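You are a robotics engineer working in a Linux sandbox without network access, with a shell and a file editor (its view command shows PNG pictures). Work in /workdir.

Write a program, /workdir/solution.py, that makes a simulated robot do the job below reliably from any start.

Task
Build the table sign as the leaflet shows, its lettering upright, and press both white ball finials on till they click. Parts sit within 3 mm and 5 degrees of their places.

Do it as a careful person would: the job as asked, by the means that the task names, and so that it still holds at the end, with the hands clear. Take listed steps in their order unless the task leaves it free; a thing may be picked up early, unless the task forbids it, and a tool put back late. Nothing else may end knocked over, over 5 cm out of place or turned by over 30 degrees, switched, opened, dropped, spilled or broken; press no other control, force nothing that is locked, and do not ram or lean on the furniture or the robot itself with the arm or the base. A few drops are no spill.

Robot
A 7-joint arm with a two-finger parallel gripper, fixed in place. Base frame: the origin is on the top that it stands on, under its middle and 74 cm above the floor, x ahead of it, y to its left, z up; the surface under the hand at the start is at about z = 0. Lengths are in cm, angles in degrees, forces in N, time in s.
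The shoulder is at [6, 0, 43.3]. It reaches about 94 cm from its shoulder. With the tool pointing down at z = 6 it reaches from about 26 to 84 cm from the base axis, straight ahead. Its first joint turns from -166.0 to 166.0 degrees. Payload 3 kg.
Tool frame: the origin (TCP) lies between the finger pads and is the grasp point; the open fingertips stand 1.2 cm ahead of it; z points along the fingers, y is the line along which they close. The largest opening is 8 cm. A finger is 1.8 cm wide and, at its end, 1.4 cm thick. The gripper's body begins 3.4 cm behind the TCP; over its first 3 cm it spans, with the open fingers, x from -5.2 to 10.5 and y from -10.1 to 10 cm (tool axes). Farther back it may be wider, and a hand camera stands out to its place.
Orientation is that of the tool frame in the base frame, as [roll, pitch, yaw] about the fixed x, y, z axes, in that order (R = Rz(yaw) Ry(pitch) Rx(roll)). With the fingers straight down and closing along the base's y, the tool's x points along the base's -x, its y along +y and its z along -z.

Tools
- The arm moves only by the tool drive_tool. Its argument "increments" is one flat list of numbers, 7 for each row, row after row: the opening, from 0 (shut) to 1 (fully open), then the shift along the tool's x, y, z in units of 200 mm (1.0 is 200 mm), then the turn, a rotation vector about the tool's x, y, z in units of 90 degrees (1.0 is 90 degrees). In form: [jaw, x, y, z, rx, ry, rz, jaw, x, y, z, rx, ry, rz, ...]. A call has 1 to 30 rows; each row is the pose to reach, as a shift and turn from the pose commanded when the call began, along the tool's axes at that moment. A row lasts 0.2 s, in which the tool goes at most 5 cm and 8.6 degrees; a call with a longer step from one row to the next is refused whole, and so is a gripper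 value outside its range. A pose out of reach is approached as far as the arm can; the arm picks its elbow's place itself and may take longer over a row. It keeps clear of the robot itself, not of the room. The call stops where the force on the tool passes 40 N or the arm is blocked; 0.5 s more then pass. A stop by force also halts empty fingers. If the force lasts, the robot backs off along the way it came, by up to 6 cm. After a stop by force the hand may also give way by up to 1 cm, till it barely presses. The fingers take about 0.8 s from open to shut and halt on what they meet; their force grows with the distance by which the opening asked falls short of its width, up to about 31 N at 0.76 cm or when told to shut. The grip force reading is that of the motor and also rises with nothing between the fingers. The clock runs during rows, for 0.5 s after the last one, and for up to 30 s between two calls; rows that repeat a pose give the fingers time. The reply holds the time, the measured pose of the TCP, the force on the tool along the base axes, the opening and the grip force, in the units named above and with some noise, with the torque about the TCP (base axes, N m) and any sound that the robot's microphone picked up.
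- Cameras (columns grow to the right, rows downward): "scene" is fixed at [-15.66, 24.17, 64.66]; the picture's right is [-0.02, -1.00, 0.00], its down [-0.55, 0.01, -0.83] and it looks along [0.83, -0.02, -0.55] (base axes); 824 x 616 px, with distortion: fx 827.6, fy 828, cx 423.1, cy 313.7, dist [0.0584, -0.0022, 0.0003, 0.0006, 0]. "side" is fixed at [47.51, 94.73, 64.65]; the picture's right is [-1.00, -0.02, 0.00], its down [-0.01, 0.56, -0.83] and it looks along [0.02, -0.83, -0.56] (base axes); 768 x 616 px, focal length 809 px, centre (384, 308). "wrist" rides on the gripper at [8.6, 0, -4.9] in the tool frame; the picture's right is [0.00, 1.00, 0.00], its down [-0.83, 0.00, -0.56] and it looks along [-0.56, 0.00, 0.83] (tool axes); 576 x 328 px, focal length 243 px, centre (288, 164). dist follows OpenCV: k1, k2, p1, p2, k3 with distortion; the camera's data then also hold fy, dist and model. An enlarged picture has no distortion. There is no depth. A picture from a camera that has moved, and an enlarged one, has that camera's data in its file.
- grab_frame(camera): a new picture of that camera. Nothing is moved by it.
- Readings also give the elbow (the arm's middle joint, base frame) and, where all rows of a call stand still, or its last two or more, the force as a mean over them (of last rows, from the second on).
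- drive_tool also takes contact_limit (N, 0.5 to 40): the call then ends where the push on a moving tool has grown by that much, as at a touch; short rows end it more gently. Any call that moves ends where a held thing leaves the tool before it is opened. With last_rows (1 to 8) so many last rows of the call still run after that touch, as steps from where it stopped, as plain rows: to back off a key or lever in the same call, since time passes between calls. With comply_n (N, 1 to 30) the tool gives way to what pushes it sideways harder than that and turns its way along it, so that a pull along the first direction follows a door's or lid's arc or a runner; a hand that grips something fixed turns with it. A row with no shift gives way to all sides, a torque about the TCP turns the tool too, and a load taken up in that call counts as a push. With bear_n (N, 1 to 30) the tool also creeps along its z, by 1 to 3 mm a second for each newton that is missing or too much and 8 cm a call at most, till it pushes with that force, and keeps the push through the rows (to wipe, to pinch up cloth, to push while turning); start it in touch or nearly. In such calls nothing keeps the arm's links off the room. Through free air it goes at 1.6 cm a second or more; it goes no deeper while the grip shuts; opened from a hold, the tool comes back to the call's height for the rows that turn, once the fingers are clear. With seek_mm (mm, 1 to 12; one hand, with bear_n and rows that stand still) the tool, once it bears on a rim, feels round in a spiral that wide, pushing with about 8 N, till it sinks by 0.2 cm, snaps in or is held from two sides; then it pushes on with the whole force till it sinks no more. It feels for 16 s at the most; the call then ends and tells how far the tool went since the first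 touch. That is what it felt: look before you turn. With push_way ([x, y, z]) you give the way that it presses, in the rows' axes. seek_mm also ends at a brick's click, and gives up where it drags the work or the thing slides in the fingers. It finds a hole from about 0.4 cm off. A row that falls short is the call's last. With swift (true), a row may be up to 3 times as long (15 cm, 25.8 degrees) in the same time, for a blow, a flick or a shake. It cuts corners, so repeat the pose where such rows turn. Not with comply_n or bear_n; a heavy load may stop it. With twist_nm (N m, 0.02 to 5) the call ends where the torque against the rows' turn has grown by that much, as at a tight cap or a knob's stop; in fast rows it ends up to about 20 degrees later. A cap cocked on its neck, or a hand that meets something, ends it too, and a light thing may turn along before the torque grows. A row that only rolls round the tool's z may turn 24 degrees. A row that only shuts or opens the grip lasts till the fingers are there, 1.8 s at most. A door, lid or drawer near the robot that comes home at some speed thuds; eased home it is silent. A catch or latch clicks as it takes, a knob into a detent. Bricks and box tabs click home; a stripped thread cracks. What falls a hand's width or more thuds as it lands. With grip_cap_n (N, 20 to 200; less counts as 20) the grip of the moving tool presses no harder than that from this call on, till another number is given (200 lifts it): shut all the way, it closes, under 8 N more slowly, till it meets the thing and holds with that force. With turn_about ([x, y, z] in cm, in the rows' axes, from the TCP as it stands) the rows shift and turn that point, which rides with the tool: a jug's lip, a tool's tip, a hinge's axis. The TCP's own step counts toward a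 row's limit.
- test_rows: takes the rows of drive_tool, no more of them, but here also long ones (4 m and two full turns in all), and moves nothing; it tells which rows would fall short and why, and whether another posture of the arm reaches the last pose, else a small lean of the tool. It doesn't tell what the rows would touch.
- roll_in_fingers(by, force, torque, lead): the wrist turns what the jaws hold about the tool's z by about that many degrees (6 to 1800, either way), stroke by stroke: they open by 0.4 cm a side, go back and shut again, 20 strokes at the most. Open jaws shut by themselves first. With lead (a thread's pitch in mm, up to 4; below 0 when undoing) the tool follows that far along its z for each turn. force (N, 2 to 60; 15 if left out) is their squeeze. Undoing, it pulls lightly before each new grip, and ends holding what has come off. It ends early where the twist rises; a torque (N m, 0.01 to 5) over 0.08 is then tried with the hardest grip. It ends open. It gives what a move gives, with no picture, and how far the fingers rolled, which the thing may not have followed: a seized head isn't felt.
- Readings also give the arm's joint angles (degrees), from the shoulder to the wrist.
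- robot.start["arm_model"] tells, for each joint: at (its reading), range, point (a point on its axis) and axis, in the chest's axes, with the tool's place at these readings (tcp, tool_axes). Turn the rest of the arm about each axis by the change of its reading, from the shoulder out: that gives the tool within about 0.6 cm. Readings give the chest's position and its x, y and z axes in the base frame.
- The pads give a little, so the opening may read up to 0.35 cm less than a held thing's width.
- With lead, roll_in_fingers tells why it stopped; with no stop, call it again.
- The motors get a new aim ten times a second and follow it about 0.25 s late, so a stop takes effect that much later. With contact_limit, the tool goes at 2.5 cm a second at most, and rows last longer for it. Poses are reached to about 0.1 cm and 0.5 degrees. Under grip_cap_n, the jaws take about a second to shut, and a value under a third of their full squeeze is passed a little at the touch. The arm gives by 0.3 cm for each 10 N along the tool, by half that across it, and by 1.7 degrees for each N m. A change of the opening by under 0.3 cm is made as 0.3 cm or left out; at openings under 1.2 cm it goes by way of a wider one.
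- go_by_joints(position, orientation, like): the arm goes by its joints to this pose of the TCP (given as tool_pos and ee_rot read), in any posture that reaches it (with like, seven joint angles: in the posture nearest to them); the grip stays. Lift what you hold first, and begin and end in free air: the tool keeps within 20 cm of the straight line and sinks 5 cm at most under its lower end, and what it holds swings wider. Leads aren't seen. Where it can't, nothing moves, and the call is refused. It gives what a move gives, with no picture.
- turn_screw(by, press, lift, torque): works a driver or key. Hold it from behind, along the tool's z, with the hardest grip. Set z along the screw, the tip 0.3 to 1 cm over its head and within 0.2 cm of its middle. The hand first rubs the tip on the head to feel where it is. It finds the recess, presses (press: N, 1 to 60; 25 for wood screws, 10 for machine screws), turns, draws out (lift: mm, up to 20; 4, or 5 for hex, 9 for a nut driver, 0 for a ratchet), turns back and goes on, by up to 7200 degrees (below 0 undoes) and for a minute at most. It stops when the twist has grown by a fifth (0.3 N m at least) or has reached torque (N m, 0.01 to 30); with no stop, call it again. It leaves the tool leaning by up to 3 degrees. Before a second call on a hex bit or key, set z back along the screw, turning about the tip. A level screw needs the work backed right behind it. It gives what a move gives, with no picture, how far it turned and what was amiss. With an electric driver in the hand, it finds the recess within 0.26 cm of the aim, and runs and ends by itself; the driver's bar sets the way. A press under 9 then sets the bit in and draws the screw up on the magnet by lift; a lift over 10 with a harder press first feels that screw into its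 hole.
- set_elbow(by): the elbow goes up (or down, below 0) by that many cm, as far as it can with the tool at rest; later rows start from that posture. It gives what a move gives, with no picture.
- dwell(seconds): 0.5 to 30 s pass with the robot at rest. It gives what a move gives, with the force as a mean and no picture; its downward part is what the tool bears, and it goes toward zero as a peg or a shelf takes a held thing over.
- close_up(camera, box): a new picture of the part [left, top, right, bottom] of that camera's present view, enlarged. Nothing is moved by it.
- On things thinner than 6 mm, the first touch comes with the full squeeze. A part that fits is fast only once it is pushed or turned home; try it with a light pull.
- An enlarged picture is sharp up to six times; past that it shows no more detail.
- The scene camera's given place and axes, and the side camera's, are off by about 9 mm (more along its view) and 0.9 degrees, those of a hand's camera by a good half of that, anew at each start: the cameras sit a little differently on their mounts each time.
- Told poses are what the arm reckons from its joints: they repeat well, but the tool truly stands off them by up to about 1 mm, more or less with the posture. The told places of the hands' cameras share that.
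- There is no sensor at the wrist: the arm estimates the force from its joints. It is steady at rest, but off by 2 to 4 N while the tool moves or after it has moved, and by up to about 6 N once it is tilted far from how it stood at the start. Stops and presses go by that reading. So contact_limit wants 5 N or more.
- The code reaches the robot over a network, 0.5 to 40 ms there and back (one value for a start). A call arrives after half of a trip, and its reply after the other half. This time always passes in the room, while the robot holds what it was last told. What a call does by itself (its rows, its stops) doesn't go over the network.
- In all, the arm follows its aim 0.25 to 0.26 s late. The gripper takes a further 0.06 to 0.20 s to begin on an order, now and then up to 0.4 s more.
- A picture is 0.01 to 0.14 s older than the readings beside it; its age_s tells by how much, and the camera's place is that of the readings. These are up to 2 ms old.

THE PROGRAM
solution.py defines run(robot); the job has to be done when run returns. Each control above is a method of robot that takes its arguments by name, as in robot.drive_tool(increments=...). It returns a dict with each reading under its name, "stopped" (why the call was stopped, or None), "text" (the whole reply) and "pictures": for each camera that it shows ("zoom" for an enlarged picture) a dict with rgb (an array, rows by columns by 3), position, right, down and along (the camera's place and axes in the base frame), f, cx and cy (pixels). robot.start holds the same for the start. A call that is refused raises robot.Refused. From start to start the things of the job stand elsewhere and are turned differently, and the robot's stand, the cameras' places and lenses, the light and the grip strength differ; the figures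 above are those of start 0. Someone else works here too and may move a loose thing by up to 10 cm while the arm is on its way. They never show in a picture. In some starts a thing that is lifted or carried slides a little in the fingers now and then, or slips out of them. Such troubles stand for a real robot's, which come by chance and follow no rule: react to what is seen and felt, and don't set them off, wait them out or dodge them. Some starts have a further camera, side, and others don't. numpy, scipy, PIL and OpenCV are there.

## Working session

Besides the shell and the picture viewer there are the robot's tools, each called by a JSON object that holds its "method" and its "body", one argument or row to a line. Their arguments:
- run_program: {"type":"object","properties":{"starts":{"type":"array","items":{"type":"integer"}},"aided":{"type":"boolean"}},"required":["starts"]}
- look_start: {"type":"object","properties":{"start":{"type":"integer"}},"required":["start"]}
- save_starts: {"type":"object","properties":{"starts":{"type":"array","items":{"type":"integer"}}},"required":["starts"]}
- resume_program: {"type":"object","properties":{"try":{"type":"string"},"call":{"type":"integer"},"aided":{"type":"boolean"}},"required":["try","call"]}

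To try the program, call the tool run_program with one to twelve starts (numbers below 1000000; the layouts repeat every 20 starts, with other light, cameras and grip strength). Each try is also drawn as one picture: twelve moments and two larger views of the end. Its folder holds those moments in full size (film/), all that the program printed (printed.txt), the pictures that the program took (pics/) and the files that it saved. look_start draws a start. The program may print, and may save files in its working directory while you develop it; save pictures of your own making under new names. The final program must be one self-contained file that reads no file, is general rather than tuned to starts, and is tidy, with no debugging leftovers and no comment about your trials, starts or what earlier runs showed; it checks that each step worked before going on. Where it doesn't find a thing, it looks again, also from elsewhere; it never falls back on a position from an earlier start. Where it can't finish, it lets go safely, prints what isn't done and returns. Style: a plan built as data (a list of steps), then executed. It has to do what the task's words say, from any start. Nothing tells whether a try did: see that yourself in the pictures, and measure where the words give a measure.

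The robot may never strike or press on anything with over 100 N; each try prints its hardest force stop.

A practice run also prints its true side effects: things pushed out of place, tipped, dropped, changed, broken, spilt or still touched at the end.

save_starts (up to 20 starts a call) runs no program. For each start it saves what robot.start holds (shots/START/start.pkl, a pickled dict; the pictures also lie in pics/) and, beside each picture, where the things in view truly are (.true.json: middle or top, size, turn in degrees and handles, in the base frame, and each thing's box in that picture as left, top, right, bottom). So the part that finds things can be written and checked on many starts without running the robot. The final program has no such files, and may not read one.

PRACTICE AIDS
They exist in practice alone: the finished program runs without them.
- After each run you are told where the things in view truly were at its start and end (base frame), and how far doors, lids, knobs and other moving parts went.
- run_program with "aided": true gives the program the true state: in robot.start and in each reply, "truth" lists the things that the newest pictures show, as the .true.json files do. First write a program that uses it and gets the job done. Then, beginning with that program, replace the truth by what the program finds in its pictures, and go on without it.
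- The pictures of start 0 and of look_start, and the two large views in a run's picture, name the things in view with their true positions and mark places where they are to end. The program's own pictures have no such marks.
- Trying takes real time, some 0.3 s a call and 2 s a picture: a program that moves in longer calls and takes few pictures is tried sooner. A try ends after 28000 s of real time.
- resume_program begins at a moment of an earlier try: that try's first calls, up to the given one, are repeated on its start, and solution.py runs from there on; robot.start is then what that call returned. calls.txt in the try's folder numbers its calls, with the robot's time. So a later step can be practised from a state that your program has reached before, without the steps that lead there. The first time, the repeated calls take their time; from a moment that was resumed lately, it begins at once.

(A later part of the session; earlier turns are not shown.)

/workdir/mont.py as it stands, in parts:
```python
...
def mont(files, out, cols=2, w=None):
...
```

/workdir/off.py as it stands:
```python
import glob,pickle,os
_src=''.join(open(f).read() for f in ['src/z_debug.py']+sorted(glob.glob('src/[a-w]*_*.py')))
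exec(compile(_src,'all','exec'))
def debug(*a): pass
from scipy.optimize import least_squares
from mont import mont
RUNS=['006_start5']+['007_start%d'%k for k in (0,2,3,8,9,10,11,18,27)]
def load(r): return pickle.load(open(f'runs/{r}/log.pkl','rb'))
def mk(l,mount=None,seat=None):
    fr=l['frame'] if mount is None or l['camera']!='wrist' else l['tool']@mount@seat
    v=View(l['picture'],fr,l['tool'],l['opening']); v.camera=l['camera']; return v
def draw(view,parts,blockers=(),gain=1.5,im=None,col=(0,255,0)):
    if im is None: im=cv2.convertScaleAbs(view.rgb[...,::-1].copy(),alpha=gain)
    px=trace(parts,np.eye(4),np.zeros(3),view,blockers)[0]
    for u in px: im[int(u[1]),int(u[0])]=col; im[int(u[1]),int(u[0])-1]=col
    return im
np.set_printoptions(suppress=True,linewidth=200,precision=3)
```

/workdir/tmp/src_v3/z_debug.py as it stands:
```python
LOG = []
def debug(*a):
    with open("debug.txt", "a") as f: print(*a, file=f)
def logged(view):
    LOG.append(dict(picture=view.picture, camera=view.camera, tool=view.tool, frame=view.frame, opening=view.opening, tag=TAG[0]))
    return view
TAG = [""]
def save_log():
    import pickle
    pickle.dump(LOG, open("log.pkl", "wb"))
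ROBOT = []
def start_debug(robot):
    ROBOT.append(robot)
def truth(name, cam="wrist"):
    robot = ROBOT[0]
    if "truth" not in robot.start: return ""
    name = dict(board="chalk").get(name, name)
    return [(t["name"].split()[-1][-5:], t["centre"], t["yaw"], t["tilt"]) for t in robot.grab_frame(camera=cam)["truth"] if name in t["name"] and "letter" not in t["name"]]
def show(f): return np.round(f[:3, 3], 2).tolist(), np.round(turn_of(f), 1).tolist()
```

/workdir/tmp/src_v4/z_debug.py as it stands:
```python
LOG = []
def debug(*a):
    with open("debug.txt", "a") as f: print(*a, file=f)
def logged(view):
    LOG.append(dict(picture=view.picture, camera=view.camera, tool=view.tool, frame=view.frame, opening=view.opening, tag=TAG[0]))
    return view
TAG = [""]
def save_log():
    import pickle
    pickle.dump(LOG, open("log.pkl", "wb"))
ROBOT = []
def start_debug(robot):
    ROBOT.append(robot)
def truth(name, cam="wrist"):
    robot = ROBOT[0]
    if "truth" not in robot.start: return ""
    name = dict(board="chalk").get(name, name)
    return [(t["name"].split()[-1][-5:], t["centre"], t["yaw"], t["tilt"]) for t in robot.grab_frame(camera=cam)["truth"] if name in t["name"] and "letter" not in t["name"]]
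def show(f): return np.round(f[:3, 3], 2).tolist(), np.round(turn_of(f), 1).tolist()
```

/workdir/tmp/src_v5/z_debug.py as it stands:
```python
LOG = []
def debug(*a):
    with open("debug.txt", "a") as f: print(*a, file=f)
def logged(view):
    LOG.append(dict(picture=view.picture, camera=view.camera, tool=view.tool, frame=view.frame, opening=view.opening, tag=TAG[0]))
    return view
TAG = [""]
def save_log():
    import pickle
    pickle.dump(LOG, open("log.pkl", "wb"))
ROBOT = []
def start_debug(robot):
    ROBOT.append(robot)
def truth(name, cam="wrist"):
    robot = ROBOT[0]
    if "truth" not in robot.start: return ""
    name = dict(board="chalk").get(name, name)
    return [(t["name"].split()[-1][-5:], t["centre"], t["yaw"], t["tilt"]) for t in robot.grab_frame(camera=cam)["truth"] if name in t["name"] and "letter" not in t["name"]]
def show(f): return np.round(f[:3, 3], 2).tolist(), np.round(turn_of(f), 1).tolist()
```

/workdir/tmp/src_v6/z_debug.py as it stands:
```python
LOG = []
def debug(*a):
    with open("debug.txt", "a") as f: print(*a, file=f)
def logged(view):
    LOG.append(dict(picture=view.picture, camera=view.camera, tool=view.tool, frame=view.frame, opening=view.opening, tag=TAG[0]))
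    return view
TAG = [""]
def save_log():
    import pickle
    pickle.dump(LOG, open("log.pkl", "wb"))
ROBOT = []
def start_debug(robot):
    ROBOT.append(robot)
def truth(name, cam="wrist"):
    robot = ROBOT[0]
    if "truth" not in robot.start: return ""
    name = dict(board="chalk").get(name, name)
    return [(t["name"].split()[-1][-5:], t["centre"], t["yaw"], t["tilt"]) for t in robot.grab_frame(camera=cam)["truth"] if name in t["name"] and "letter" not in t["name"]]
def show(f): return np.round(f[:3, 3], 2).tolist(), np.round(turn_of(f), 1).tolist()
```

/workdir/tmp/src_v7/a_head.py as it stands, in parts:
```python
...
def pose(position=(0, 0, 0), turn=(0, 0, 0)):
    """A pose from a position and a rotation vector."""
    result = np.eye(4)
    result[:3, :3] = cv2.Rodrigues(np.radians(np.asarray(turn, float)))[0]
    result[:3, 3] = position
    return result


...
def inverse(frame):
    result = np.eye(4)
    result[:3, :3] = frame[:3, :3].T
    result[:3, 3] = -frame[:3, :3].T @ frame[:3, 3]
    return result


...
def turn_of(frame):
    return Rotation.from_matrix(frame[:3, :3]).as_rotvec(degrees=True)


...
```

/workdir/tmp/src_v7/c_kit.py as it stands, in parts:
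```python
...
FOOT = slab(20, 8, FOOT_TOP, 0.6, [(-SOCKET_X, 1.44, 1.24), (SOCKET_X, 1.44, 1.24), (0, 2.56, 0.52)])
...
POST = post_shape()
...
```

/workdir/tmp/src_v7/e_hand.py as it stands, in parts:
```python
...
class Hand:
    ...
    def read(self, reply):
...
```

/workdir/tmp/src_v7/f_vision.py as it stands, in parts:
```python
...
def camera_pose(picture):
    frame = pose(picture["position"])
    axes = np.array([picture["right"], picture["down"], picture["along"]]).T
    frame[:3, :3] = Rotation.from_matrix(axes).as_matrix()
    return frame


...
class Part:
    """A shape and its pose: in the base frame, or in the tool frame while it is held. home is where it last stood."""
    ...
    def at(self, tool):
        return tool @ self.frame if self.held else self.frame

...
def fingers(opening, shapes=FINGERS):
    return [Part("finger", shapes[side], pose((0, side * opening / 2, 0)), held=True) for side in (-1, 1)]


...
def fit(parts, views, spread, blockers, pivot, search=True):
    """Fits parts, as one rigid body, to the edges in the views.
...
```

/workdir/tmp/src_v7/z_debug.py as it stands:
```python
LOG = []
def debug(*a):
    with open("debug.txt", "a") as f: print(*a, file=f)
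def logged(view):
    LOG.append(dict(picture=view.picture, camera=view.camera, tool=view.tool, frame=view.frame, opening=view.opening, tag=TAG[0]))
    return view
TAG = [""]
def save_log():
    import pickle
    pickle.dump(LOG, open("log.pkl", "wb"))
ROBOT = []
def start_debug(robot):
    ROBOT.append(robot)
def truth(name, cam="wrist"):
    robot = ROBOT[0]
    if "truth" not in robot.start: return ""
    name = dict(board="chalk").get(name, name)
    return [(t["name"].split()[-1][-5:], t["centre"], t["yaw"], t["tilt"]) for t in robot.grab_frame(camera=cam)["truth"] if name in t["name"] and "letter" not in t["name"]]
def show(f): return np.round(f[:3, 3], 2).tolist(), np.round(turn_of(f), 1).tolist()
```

```bash
cd /workdir && cat > tmp/v554.py <<'E'
exec(open('off.py').read())
L=load('045_start554')
V=[mk(L[i]) for i in (41,42,43,44)]
print([ (v.tool[:3,3].round(3), turn_of(inverse(V[0].tool)@v.tool).round(2)) for v in V])
foot=Part('foot',FOOT,pose([13.35,44.18,-0.01],[0,0,19.9]))
post=Part('post',POST,inverse(V[0].tool)@pose([19.56,46.39,4.45],[-0.3,0.1,20.0]),True)
play=np.array((0.4, 0.03, 0.4, 0.2, 4, 0.3))
for k in range(2):
    m=fit([post],V[:3],play,[foot]+fingers(2.16),(0,0,0.4)); post.frame=m.change@post.frame
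    print(m.quality,show(post.at(V[0].tool)),show(post.frame))
ims=[draw(v,[post],fingers(2.16),gain=1.4) for v in V]
for v,im in zip(V,ims): draw(v,[foot],[post],im=im,col=(0,0,255))
ims[1]=cv2.resize(ims[1][30:194,150:438],None,fx=2,fy=2,interpolation=cv2.INTER_NEAREST)
ims[3]=cv2.resize(ims[3][150:232,40:184],None,fx=4,fy=4,interpolation=cv2.INTER_NEAREST)
mont(ims,'tmp/m.png',2)
E
python3 tmp/v554.py; grep -B4 "n266 L44" runs/045_start554/debug.txt | cut -c1-150
```

```text
[(array([19.627, 46.232, 16.597]), array([0., 0., 0.])), (array([19.627, 46.232, 16.597]), array([0., 0., 0.])), (array([19.627, 46.232, 16.597]), array([0., 0., 0.])), (array([19.627, 46.232, 16.597]), array([-0.,  0., -0.]))]
0.8004094268183376 ([19.61, 46.26, 4.41], [-0.5, 0.0, 20.0]) ([-0.22, 0.03, 12.18], [-127.1, 127.2, -0.7])
0.8023029333360022 ([19.61, 46.26, 4.41], [-0.5, 0.0, 20.0]) ([-0.22, 0.03, 12.18], [-127.1, 127.2, -0.7])
TRUTH 
   t 238.7 p [19.59, 46.36, 17.59] F [-0.4, -1.0, 0.3] w 2.16 q [64, 18, 8, 140, -8, 23, -30] 
   t 239.6 p [19.61, 46.34, 16.62] F [0.0, 0.0, 0.1] w 2.16 q [64, 20, 8, 140, -8, 22, -30] 
   t 240.6 p [19.61, 46.33, 16.64] F [0.0, 0.0, 0.1] w 2.16 q [64, 20, 8, 140, -8, 22, -30] 
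fit ['post'] held q 0.80 [ 0.   -0.    0.02] [0.  0.1 0. ] -> ([19.56, 46.39, 4.45], [-0.3, 0.1, 20.0]) n266 L44
```

View /workdir/tmp/m.png

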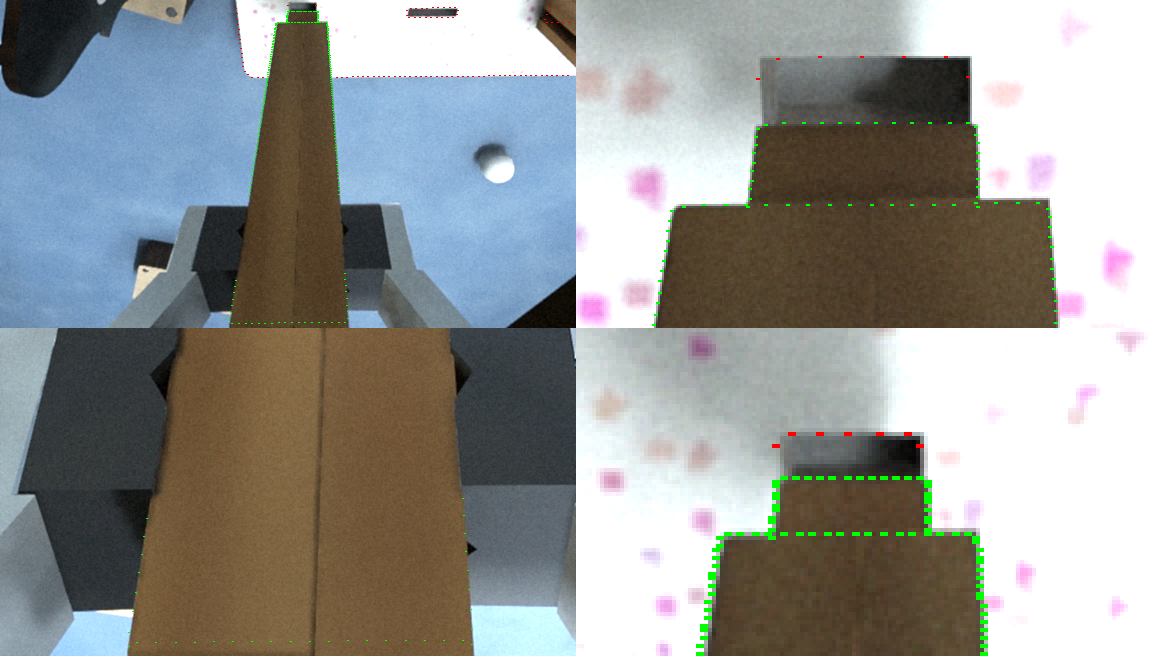

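```bash
cd /workdir && cat > tmp/seat.py <<'E'
exec(open('off.py').read())
import re,ast,sys
for d in sys.argv[1:]:
    L=load(d); D=[]
    for l in open(f'runs/{d}/debug.txt'):
        m=re.match(r"   t ([\d.]+) p (\[.*?\])",l)
        if m: p=np.array(ast.literal_eval(m[2]))
        m=re.match(r"fit .* held .* L(\d+)",l)
        if m:
            v=L[int(m[1])-1]; D.append(v['tool'][:3,:3].T@(v['tool'][:3,3]-p))
    v=L[3]; seat=inverse(v['tool'])@camera_pose(v['picture'])
    print(d,'seat',seat[:3,3],turn_of(seat),'diff',np.mean(D,0),np.std(D,0))
E
python3 tmp/seat.py 045_start55{2,3,4,5,7,8,9} 045_start560 038_start522 036_start514 036_start505 029_start225 029_start231; python3 - <<'E'
import pickle,numpy as np
for k in (0,1,2,3):
    s=pickle.load(open(f'/workdir/shots/{k}/start.pkl','rb')); w=s['pictures']['wrist']
    print(s['tool_pos'],s['ee_rot'],s['arm_model']['tcp'],{a:w[a] for a in w if a!='rgb'})
E
```

```text
045_start552 seat [ 8.59  0.04 -4.95] [-26.849 -26.734  87.13 ] diff [ 0.012 -0.054  0.001] [0.024 0.045 0.015]
045_start553 seat [ 8.61   0.019 -4.94 ] [-26.774 -26.831  87.043] diff [-0.023 -0.018  0.001] [0.025 0.015 0.011]
045_start554 seat [ 8.56  -0.035 -4.97 ] [-26.897 -26.887  86.974] diff [0.063 0.014 0.049] [0.026 0.031 0.019]
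045_start555 seat [ 8.64  0.01 -4.94] [-26.783 -26.845  87.027] diff [-0.029 -0.007  0.013] [0.031 0.022 0.014]
045_start557 seat [ 8.58  0.04 -4.95] [-26.858 -26.8    87.109] diff [ 0.018 -0.044  0.003] [0.032 0.024 0.013]
045_start558 seat [ 8.58  -0.036 -4.95 ] [-26.829 -26.767  87.072] diff [ 0.034  0.01  -0.004] [0.015 0.022 0.013]
045_start559 seat [ 8.58  -0.005 -4.94 ] [-26.819 -26.834  87.122] diff [ 0.028 -0.007  0.024] [0.017 0.025 0.011]
045_start560 seat [ 8.54  0.01 -4.94] [-26.865 -26.761  87.052] diff [ 0.05  -0.013  0.008] [0.015 0.029 0.019]
038_start522 seat [ 8.58  0.03 -4.93] [-26.849 -26.894  87.032] diff [ 0.055 -0.012  0.007] [0.028 0.027 0.021]
036_start514 seat [ 8.541  0.016 -4.945] [-26.76  -26.863  87.106] diff [ 0.062 -0.026  0.006] [0.026 0.024 0.015]
036_start505 seat [ 8.599  0.044 -4.925] [-26.807 -26.673  87.038] diff [-0.001 -0.064 -0.023] [0.026 0.028 0.017]
029_start225 seat [ 8.56  0.01 -4.94] [-26.864 -26.808  87.062] diff [ 0.058 -0.022  0.017] [0.034 0.036 0.021]
029_start231 seat [ 8.6   0.   -4.93] [-26.839 -26.905  87.076] diff [ 0.036 -0.001  0.022] [0.018 0.017 0.014]
[53.35, -6.07, 34.32] [-180.0, 0.0, -180.0] [53.36, -6.08, -8.98] {'position': array([44.73, -6.07, 39.27]), 'right': array([ 1.e-04,  1.e+00, -5.e-04]), 'down': array([8.268e-01, 2.000e-04, 5.624e-01]), 'along': array([ 5.624e-01, -4.000e-04, -8.268e-01]), 'f': 243.4, 'cx': 288.0, 'cy': 164.0, 'age_s': 0.043}
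[48.48, 1.27, 29.1] [-180.0, 0.0, -180.0] [48.48, 1.27, -14.2] {'position': array([39.85,  1.27, 34.04]), 'right': array([1.e-04, 1.e+00, 3.e-04]), 'down': array([ 8.262e-01, -3.000e-04,  5.633e-01]), 'along': array([ 5.633e-01,  2.000e-04, -8.262e-01]), 'f': 243.4, 'cx': 288.0, 'cy': 164.0, 'age_s': 0.043}
[47.6, -9.57, 28.61] [180.0, 0.1, 180.0] [47.6, -9.59, -14.7] {'position': array([38.96, -9.56, 33.53]), 'right': array([-7.e-04,  1.e+00,  3.e-04]), 'down': array([8.272e-01, 4.000e-04, 5.619e-01]), 'along': array([ 5.619e-01,  6.000e-04, -8.272e-01]), 'f': 243.4, 'cx': 288.0, 'cy': 164.0, 'age_s': 0.041}
[5.87, 51.15, 33.05] [180.0, 0.0, 180.0] [5.88, 51.15, -10.22] {'position': array([-2.76, 51.13, 38.01]), 'right': array([-6.e-04,  1.e+00,  0.e+00]), 'down': array([8.273e-01, 5.000e-04, 5.617e-01]), 'along': array([ 5.617e-01,  3.000e-04, -8.273e-01]), 'f': 243.4, 'cx': 288.0, 'cy': 164.0, 'age_s': 0.078}
```

```bash
cd /workdir && ls src && wc -l src/* && cat build.sh && cat src/z_debug.py && cat src/a_head.py src/b_shape.py src/c_kit.py
```

```text
a_head.py
b_shape.py
c_kit.py
d_arm.py
e_hand.py
f_vision.py
fa_spot.py
g_eyes.py
h_space.py
i_scout.py
j_build.py
z_debug.py
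   86 src/a_head.py
   86 src/b_shape.py
  113 src/c_kit.py
   96 src/d_arm.py
   71 src/e_hand.py
  224 src/f_vision.py
  146 src/fa_spot.py
   43 src/g_eyes.py
  140 src/h_space.py
  366 src/i_scout.py
  484 src/j_build.py
   19 src/z_debug.py
 1874 total
#!/bin/bash
cd /workdir; cat src/z_debug.py $(LC_ALL=C ls src/[a-w]*_*.py) > solution.py; python3 -m py_compile solution.py && python3 -c "exec(open('solution.py').read())"
LOG = []
def debug(*a):
    with open("debug.txt", "a") as f: print(*a, file=f)
def logged(view):
    LOG.append(dict(picture=view.picture, camera=view.camera, tool=view.tool, frame=view.frame, opening=view.opening, tag=TAG[0]))
    return view
TAG = [""]
def save_log():
    import pickle
    pickle.dump(LOG, open("log.pkl", "wb"))
ROBOT = []
def start_debug(robot):
    ROBOT.append(robot)
def truth(name, cam="wrist"):
    robot = ROBOT[0]
    if "truth" not in robot.start: return ""
    name = dict(board="chalk").get(name, name)
    return [(t["name"].split()[-1][-5:], t["centre"], t["yaw"], t["tilt"]) for t in robot.grab_frame(camera=cam)["truth"] if name in t["name"] and "letter" not in t["name"]]
def show(f): return np.round(f[:3, 3], 2).tolist(), np.round(turn_of(f), 1).tolist()
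"""Build the table sign: two posts into the foot, the board into their grooves, a finial on each post.

Lengths are in cm, angles in degrees, forces in N. A pose is a 4 x 4 matrix in the base frame.
"""
import copy
import functools
import itertools
from collections import namedtuple

import cv2
import numpy as np
from scipy.spatial import ConvexHull
from scipy.spatial.transform import Rotation


class Trouble(Exception):
    """A step did not work; the message says what was seen or felt."""


# ---------------------------------------------------------------- poses

UP = np.array([0.0, 0.0, 1.0])


def pose(position=(0, 0, 0), turn=(0, 0, 0)):
    """A pose from a position and a rotation vector."""
    result = np.eye(4)
    result[:3, :3] = cv2.Rodrigues(np.radians(np.asarray(turn, float)))[0]
    result[:3, 3] = position
    return result


def flat(x, y, z=0.0, yaw=0.0):
    return pose((x, y, z), (0, 0, yaw))


def inverse(frame):
    result = np.eye(4)
    result[:3, :3] = frame[:3, :3].T
    result[:3, 3] = -frame[:3, :3].T @ frame[:3, 3]
    return result


def carry(frame, points):
    return np.asarray(points, float) @ frame[:3, :3].T + frame[:3, 3]


def lowest(frame, points):
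    return carry(frame, points)[:, 2].min()


def shifted(frame, by):
    return pose(by) @ frame


def raised(frame, by):
    return shifted(frame, UP * by)


def turn_of(frame):
    return Rotation.from_matrix(frame[:3, :3]).as_rotvec(degrees=True)


def heading(vector):
    return np.degrees(np.arctan2(vector[1], vector[0]))


def lean_of(frame):
    return np.degrees(np.arccos(np.clip(frame[2, 2], -1, 1)))


def levelled(frame):
    return flat(*frame[:3, 3], heading(frame[:3, 0]))


def wrap(angle):
    return (angle + 180) % 360 - 180


def norm(vector, axis=-1):
    return np.linalg.norm(vector, axis=axis)


def unit(vector):
    vector = np.asarray(vector, float)
    return vector / np.maximum(norm(vector)[..., None], 1e-9)


# ---------------------------------------------------------------- shapes

def box(xs, ys, zs):
    return np.array(list(itertools.product(xs, ys, zs)), float)


def prism(outline, zs):
    return np.array([(x, y, z) for x, y in outline for z in zs], float)


def rounded(length, width, radius):
    angles = np.radians(np.arange(4)[:, None] * 90 + np.linspace(0, 90, 4)).ravel()
    corners = np.repeat([(1, 1), (-1, 1), (-1, -1), (1, -1)], 4, 0) * (length / 2 - radius, width / 2 - radius)
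    return corners + radius * np.c_[np.cos(angles), np.sin(angles)]


def lathe(profile, x=0.0):
    angles = np.radians(np.arange(0, 360, 15))
    return np.array([(x + r * np.cos(a), r * np.sin(a), z) for r, z in profile for a in angles])


def rim(x, length, width, z):
    """The edges of a rectangular opening in a top face."""
    corners = np.array([(1, 1, 0), (-1, 1, 0), (-1, -1, 0), (1, -1, 0)]) * (length / 2, width / 2, 0) + (x, 0, z)
    return [(a, b, UP, UP, True) for a, b in zip(corners, np.roll(corners, -1, 0))]


def solid_edges(corners):
    """The edges of a convex solid: both ends, the normals of both faces, and whether it is a crease."""
    hull = ConvexHull(corners)
    edges = []
    for face, others in enumerate(hull.neighbors):
        for k, other in enumerate(others):
            one, two = hull.equations[face, :3], hull.equations[other, :3]
            if other > face and one @ two < 0.9999:
                a, b = corners[np.delete(hull.simplices[face], k)]
                edges.append((a, b, one, two, one @ two < 0.5))
    return edges


COMPASS = unit([way for way in itertools.product(range(-2, 3), repeat=3) if max(map(abs, way)) == 2])


class Shape:
    """Convex solids that block sight and the hand, and points on the edges that a camera can see."""

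    def __init__(self, solids, edges=None, spacing=0.25):
        self.solids = solids
        self.planes = [np.unique(ConvexHull(s).equations.round(4), axis=0) for s in solids]
        self.bounds = [np.vstack([p, np.c_[COMPASS, -(s @ COMPASS.T).max(0)]]) for p, s in zip(self.planes, solids)]
        self.corners = np.vstack(solids)
        self.middle = (self.corners.min(0) + self.corners.max(0)) / 2
        self.radius = norm(self.corners - self.middle).max()
        if edges is None:
            edges = [edge for solid in solids for edge in solid_edges(solid)]
        rows = []
        for a, b, one, two, crease in edges:
            count = max(1, round(norm(b - a) / spacing))
            for share in (np.arange(count) + 0.5) / count:
                rows.append(np.r_[a + share * (b - a), unit(b - a), one, two, crease])
        rows = np.array(rows).reshape(-1, 13)
        self.points, self.tangents, self.one, self.two = np.split(rows[:, :12], 4, axis=1)
        self.crease = rows[:, 12] > 0

    def facing(self, eye):
        sight = unit(eye - self.points)
        one, two = (sight * self.one).sum(1) > 0, (sight * self.two).sum(1) > 0
        return (one != two) | (self.crease & one)

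    def hides(self, eye, points, margin):
        """Which points have one of the solids, grown by the margin, between them and the eye."""
        hidden = np.zeros(len(points), bool)
        for planes in self.planes:
            start = points @ planes[:, :3].T + planes[:, 3] - margin
            rate = (eye - points) @ planes[:, :3].T
            cross = -start / np.where(np.abs(rate) < 1e-9, 1e-9, rate)
            enter = np.where(rate <= -1e-9, cross, 0).max(1, initial=0)
            leave = np.where(rate > -1e-9, cross, 1).min(1, initial=1)
            hidden |= enter < leave
        return hidden

    def distance(self, points):
        """A lower bound on how far each point lies outside the shape."""
        return np.min([(points @ p[:, :3].T + p[:, 3]).max(-1) for p in self.bounds], axis=0)


# ---------------------------------------------------------------- the kit's parts

MAX_OPENING = 8.0
FOOT_TOP, SOCKET_X = 3.2, 6.65
TENON, POST_TOP, PEG_X, PEG_TOP = 1.8, 13.6, 0.5, 14.6
RACK_TOP, RACK_X = 2.55, 3.2
EASEL_TOP, BOARD_IN_EASEL, BOARD_REST, BOARD_THICKNESS = 3.1, 7.2, 6.0, 0.35
BALL_MIDDLE, BALL_TOP = 1.1, 2.2


def slab(length, width, top, corner, openings=()):
    """A block that lies on the table. Shadows blur its lower edges, so only the upper ones count."""
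    corners = prism(rounded(length, width, corner), (0, top))
    edges = [edge for edge in solid_edges(corners) if min(edge[0][2], edge[1][2]) > 0]
    return Shape([corners], edges + [edge for opening in openings for edge in rim(*opening, top)], 0.3)


def post_shape():
    """Upright, the origin under the tenon and the groove toward -x."""
    shaft = box((-1.1, 1.1), (-0.9, 0.9), (TENON, POST_TOP))
    tenon = np.vstack([box((-0.7, 0.7), (-0.6, 0.6), (0.12, TENON)), box((-0.58, 0.58), (-0.48, 0.48), (0,))])
    peg = lathe([(0.3, POST_TOP), (0.3, PEG_TOP - 0.2), (0.2, PEG_TOP)], PEG_X)
    edges = [e for e in solid_edges(shaft) if not (e[0][0] < 0 and e[1][0] < 0 and e[0][2] == e[1][2])]
    edges += [e for e in solid_edges(tenon) if min(e[0][2], e[1][2]) < TENON]
    edges += [e for e in solid_edges(peg) if max(e[0][2], e[1][2]) > POST_TOP]
    edges.append((np.array((-0.1, -0.3, POST_TOP)), np.array((-0.1, 0.3, POST_TOP)), UP, UP, True))
    for z, (y, end) in itertools.product((TENON, POST_TOP), ((-0.9, -0.5), (0.9, 0.5))):
        edges.append((np.array((-1.1, y, z)), np.array((-1.1, end, z)), (-1, 0, 0), UP * np.sign(z - 7), True))
    return Shape([shaft, tenon, peg], edges, 0.12)


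def board_outline():
    """Upright in the x-z plane, the origin at its middle."""
    eighth = np.array([(0, 6.48), (0.3, 6.08), (0.5, 5.9), (0.8, 5.68), (1.1, 5.56), (1.4, 5.53), (1.8, 5.55),
                       (2.3, 5.67), (2.8, 5.82), (3.3, 5.94), (3.8, 5.99), (4.2, 5.97), (4.6, 5.85), (5.0, 5.63),
                       (5.33, 5.33)])
    quarter = np.vstack([eighth, eighth[-2:0:-1, ::-1]])
    quarter = np.c_[quarter[:, 0], np.zeros(len(quarter)), quarter[:, 1]]
    return np.vstack([carry(pose(turn=(0, angle, 0)), quarter) for angle in (0, 90, 180, 270)])


def board_shape():
    outline = board_outline()
    across, half = np.array([0.0, 1.0, 0.0]), BOARD_THICKNESS / 2
    normals = unit(np.cross(np.roll(outline, -1, 0) - outline, across))
    edges = []
    for a, b, normal, last in zip(outline, np.roll(outline, -1, 0), normals, np.roll(normals, 1, 0)):
        edges += [(a + half * face, b + half * face, normal, face, True) for face in (across, -across)]
        edges += [(a - half * across, a + half * across, normal, last, normal @ last < 0.5)] * 3
    core, points = rounded(11, 11, 1.5), [(6.45, 0), (0, 6.45), (-6.45, 0), (0, -6.45)]
    lobes = [rounded(4, 4, 1.9) + (x, z) for x in (-3.93, 3.93) for z in (-3.93, 3.93)]
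    return Shape([prism(part, (-half, half))[:, (0, 2, 1)] for part in (core, points, *lobes)], edges, 0.1)


def ball_shape():
    """Upright, the origin in the mouth of its hole. The solid ends above the hole's bevel, which it must not hide."""
    profile = [(0.81, 0), (1.09, 0.4), (1.18, BALL_MIDDLE), (1.09, 1.55), (0.87, 1.9), (0.56, 2.13), (0.15, BALL_TOP)]
    edges = [(a, b, one, two, a[2] == b[2] == 0) for a, b, one, two, _ in solid_edges(lathe(profile))]
    for ring in (lathe([(0.43, 0)]), lathe([(0.32, 0.09)])):
        edges += [(a, b, -UP, -UP, True) for a, b in zip(ring, np.roll(ring, -1, 0))]
    return Shape([lathe([(0.81, 0.09), *profile[1:]])], edges, 0.15)


def leaflet_shape():
    """A card that leans back over a base plate, its print toward -y."""
    front, ridge, back = (-9.65, 0.35), (5.5, 26.45), (9.75, 0.1)
    corners = np.array([(x, y, z) for x in (-21, 21) for y, z in (front, ridge, back)], float)
    pairs = ((0, 3), (1, 4), (2, 5), (0, 1), (3, 4), (0, 2), (3, 5))
    return Shape([corners], [(corners[a], corners[b], UP, UP, True) for a, b in pairs], 0.7)


def finger_shape(side):
    """One finger in the tool frame, its pad's face at y = 0."""
    pad = box((-0.9, 0.9), (0, side * 1.44), (-0.45, 1.2))
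    stem = np.vstack([box((-0.9, 0.9), (side * 0.8, side * 1.6), (-0.45,)), box((-1.05, 1.05), (side * 0.9, side * 3), (-3.4,))])
    return Shape([pad, stem], [])


def finger_lines(side):
    """The edges of a finger that the wrist camera sees."""
    lines = np.array([(0.788, 0.080, 1.105, 0.810, 1.360, 1.103), (0.898, 0.943, -0.417, 0.885, 0.950, 0.763),
                      (0.892, 1.438, -0.417, 0.893, 1.427, 0.763), (0.876, 0.300, -0.475, 0.871, 0.850, -0.478),
                      (-0.869, 0.060, -0.477, -0.876, 0.800, -0.493), (-0.803, 0.809, -0.524, 0.797, 0.806, -0.531),
                      (0.914, 1.588, -0.578, 0.962, 1.997, -1.262), (-0.804, -0.012, -0.492, -0.353, -0.004, -0.492)])
    core = box((-0.1, 0.1), (side * 0.4, side * 0.5), (0.3, 0.4))
    front = (1, 0, 0)
    return Shape([core], [(a, b, front, front, True) for a, b in lines.reshape(-1, 2, 3) * (1, side, 1)], 0.04)


FOOT = slab(20, 8, FOOT_TOP, 0.6, [(-SOCKET_X, 1.44, 1.24), (SOCKET_X, 1.44, 1.24), (0, 2.56, 0.52)])
RACK = slab(13, 6, RACK_TOP, 0.3)
EASEL = slab(15, 4.45, EASEL_TOP, 0.3, [(0, 13.1, 0.44)])
POST = post_shape()
BOARD = board_shape()
BALL = ball_shape()
LEAFLET = leaflet_shape()
PLINTH = Shape([box((-20, 15.5), (-12, 24), (5.5, 10.5)), box((-12, 15), (-9, 9), (0, 30))], [])
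MAST = Shape([prism(rounded(7, 7, 3) + (-15, 18.5), (10, 100))], [])
FINGERS = {side: finger_shape(side) for side in (-1, 1)}
FINGER_LINES = {side: finger_lines(side) for side in (-1, 1)}

POST_HEAD = box((-1.1, 1.1), (-0.9, 0.9), (POST_TOP - 1.5, PEG_TOP))
BOARD_EDGE = np.array([[(6, 0, -3.8), (6, 0, 3.8)], [(6, 0, 3.8), (5.3, 0, 5.3)],
                       [(5.3, 0, 5.3), (3.8, 0, 6)], [(3.8, 0, 6), (1, 0, 5.6)]])

GROUPS = {
    "foot": [("foot", FOOT, np.eye(4))],
    "rack": [("rack", RACK, np.eye(4))] + [("post", POST, flat(x, 0, 0.7)) for x in (-RACK_X, RACK_X)],
    "easel": [("easel", EASEL, np.eye(4)), ("board", BOARD, flat(0, 0, BOARD_IN_EASEL))],
    "finial": [("finial", BALL, np.eye(4))],
}
```

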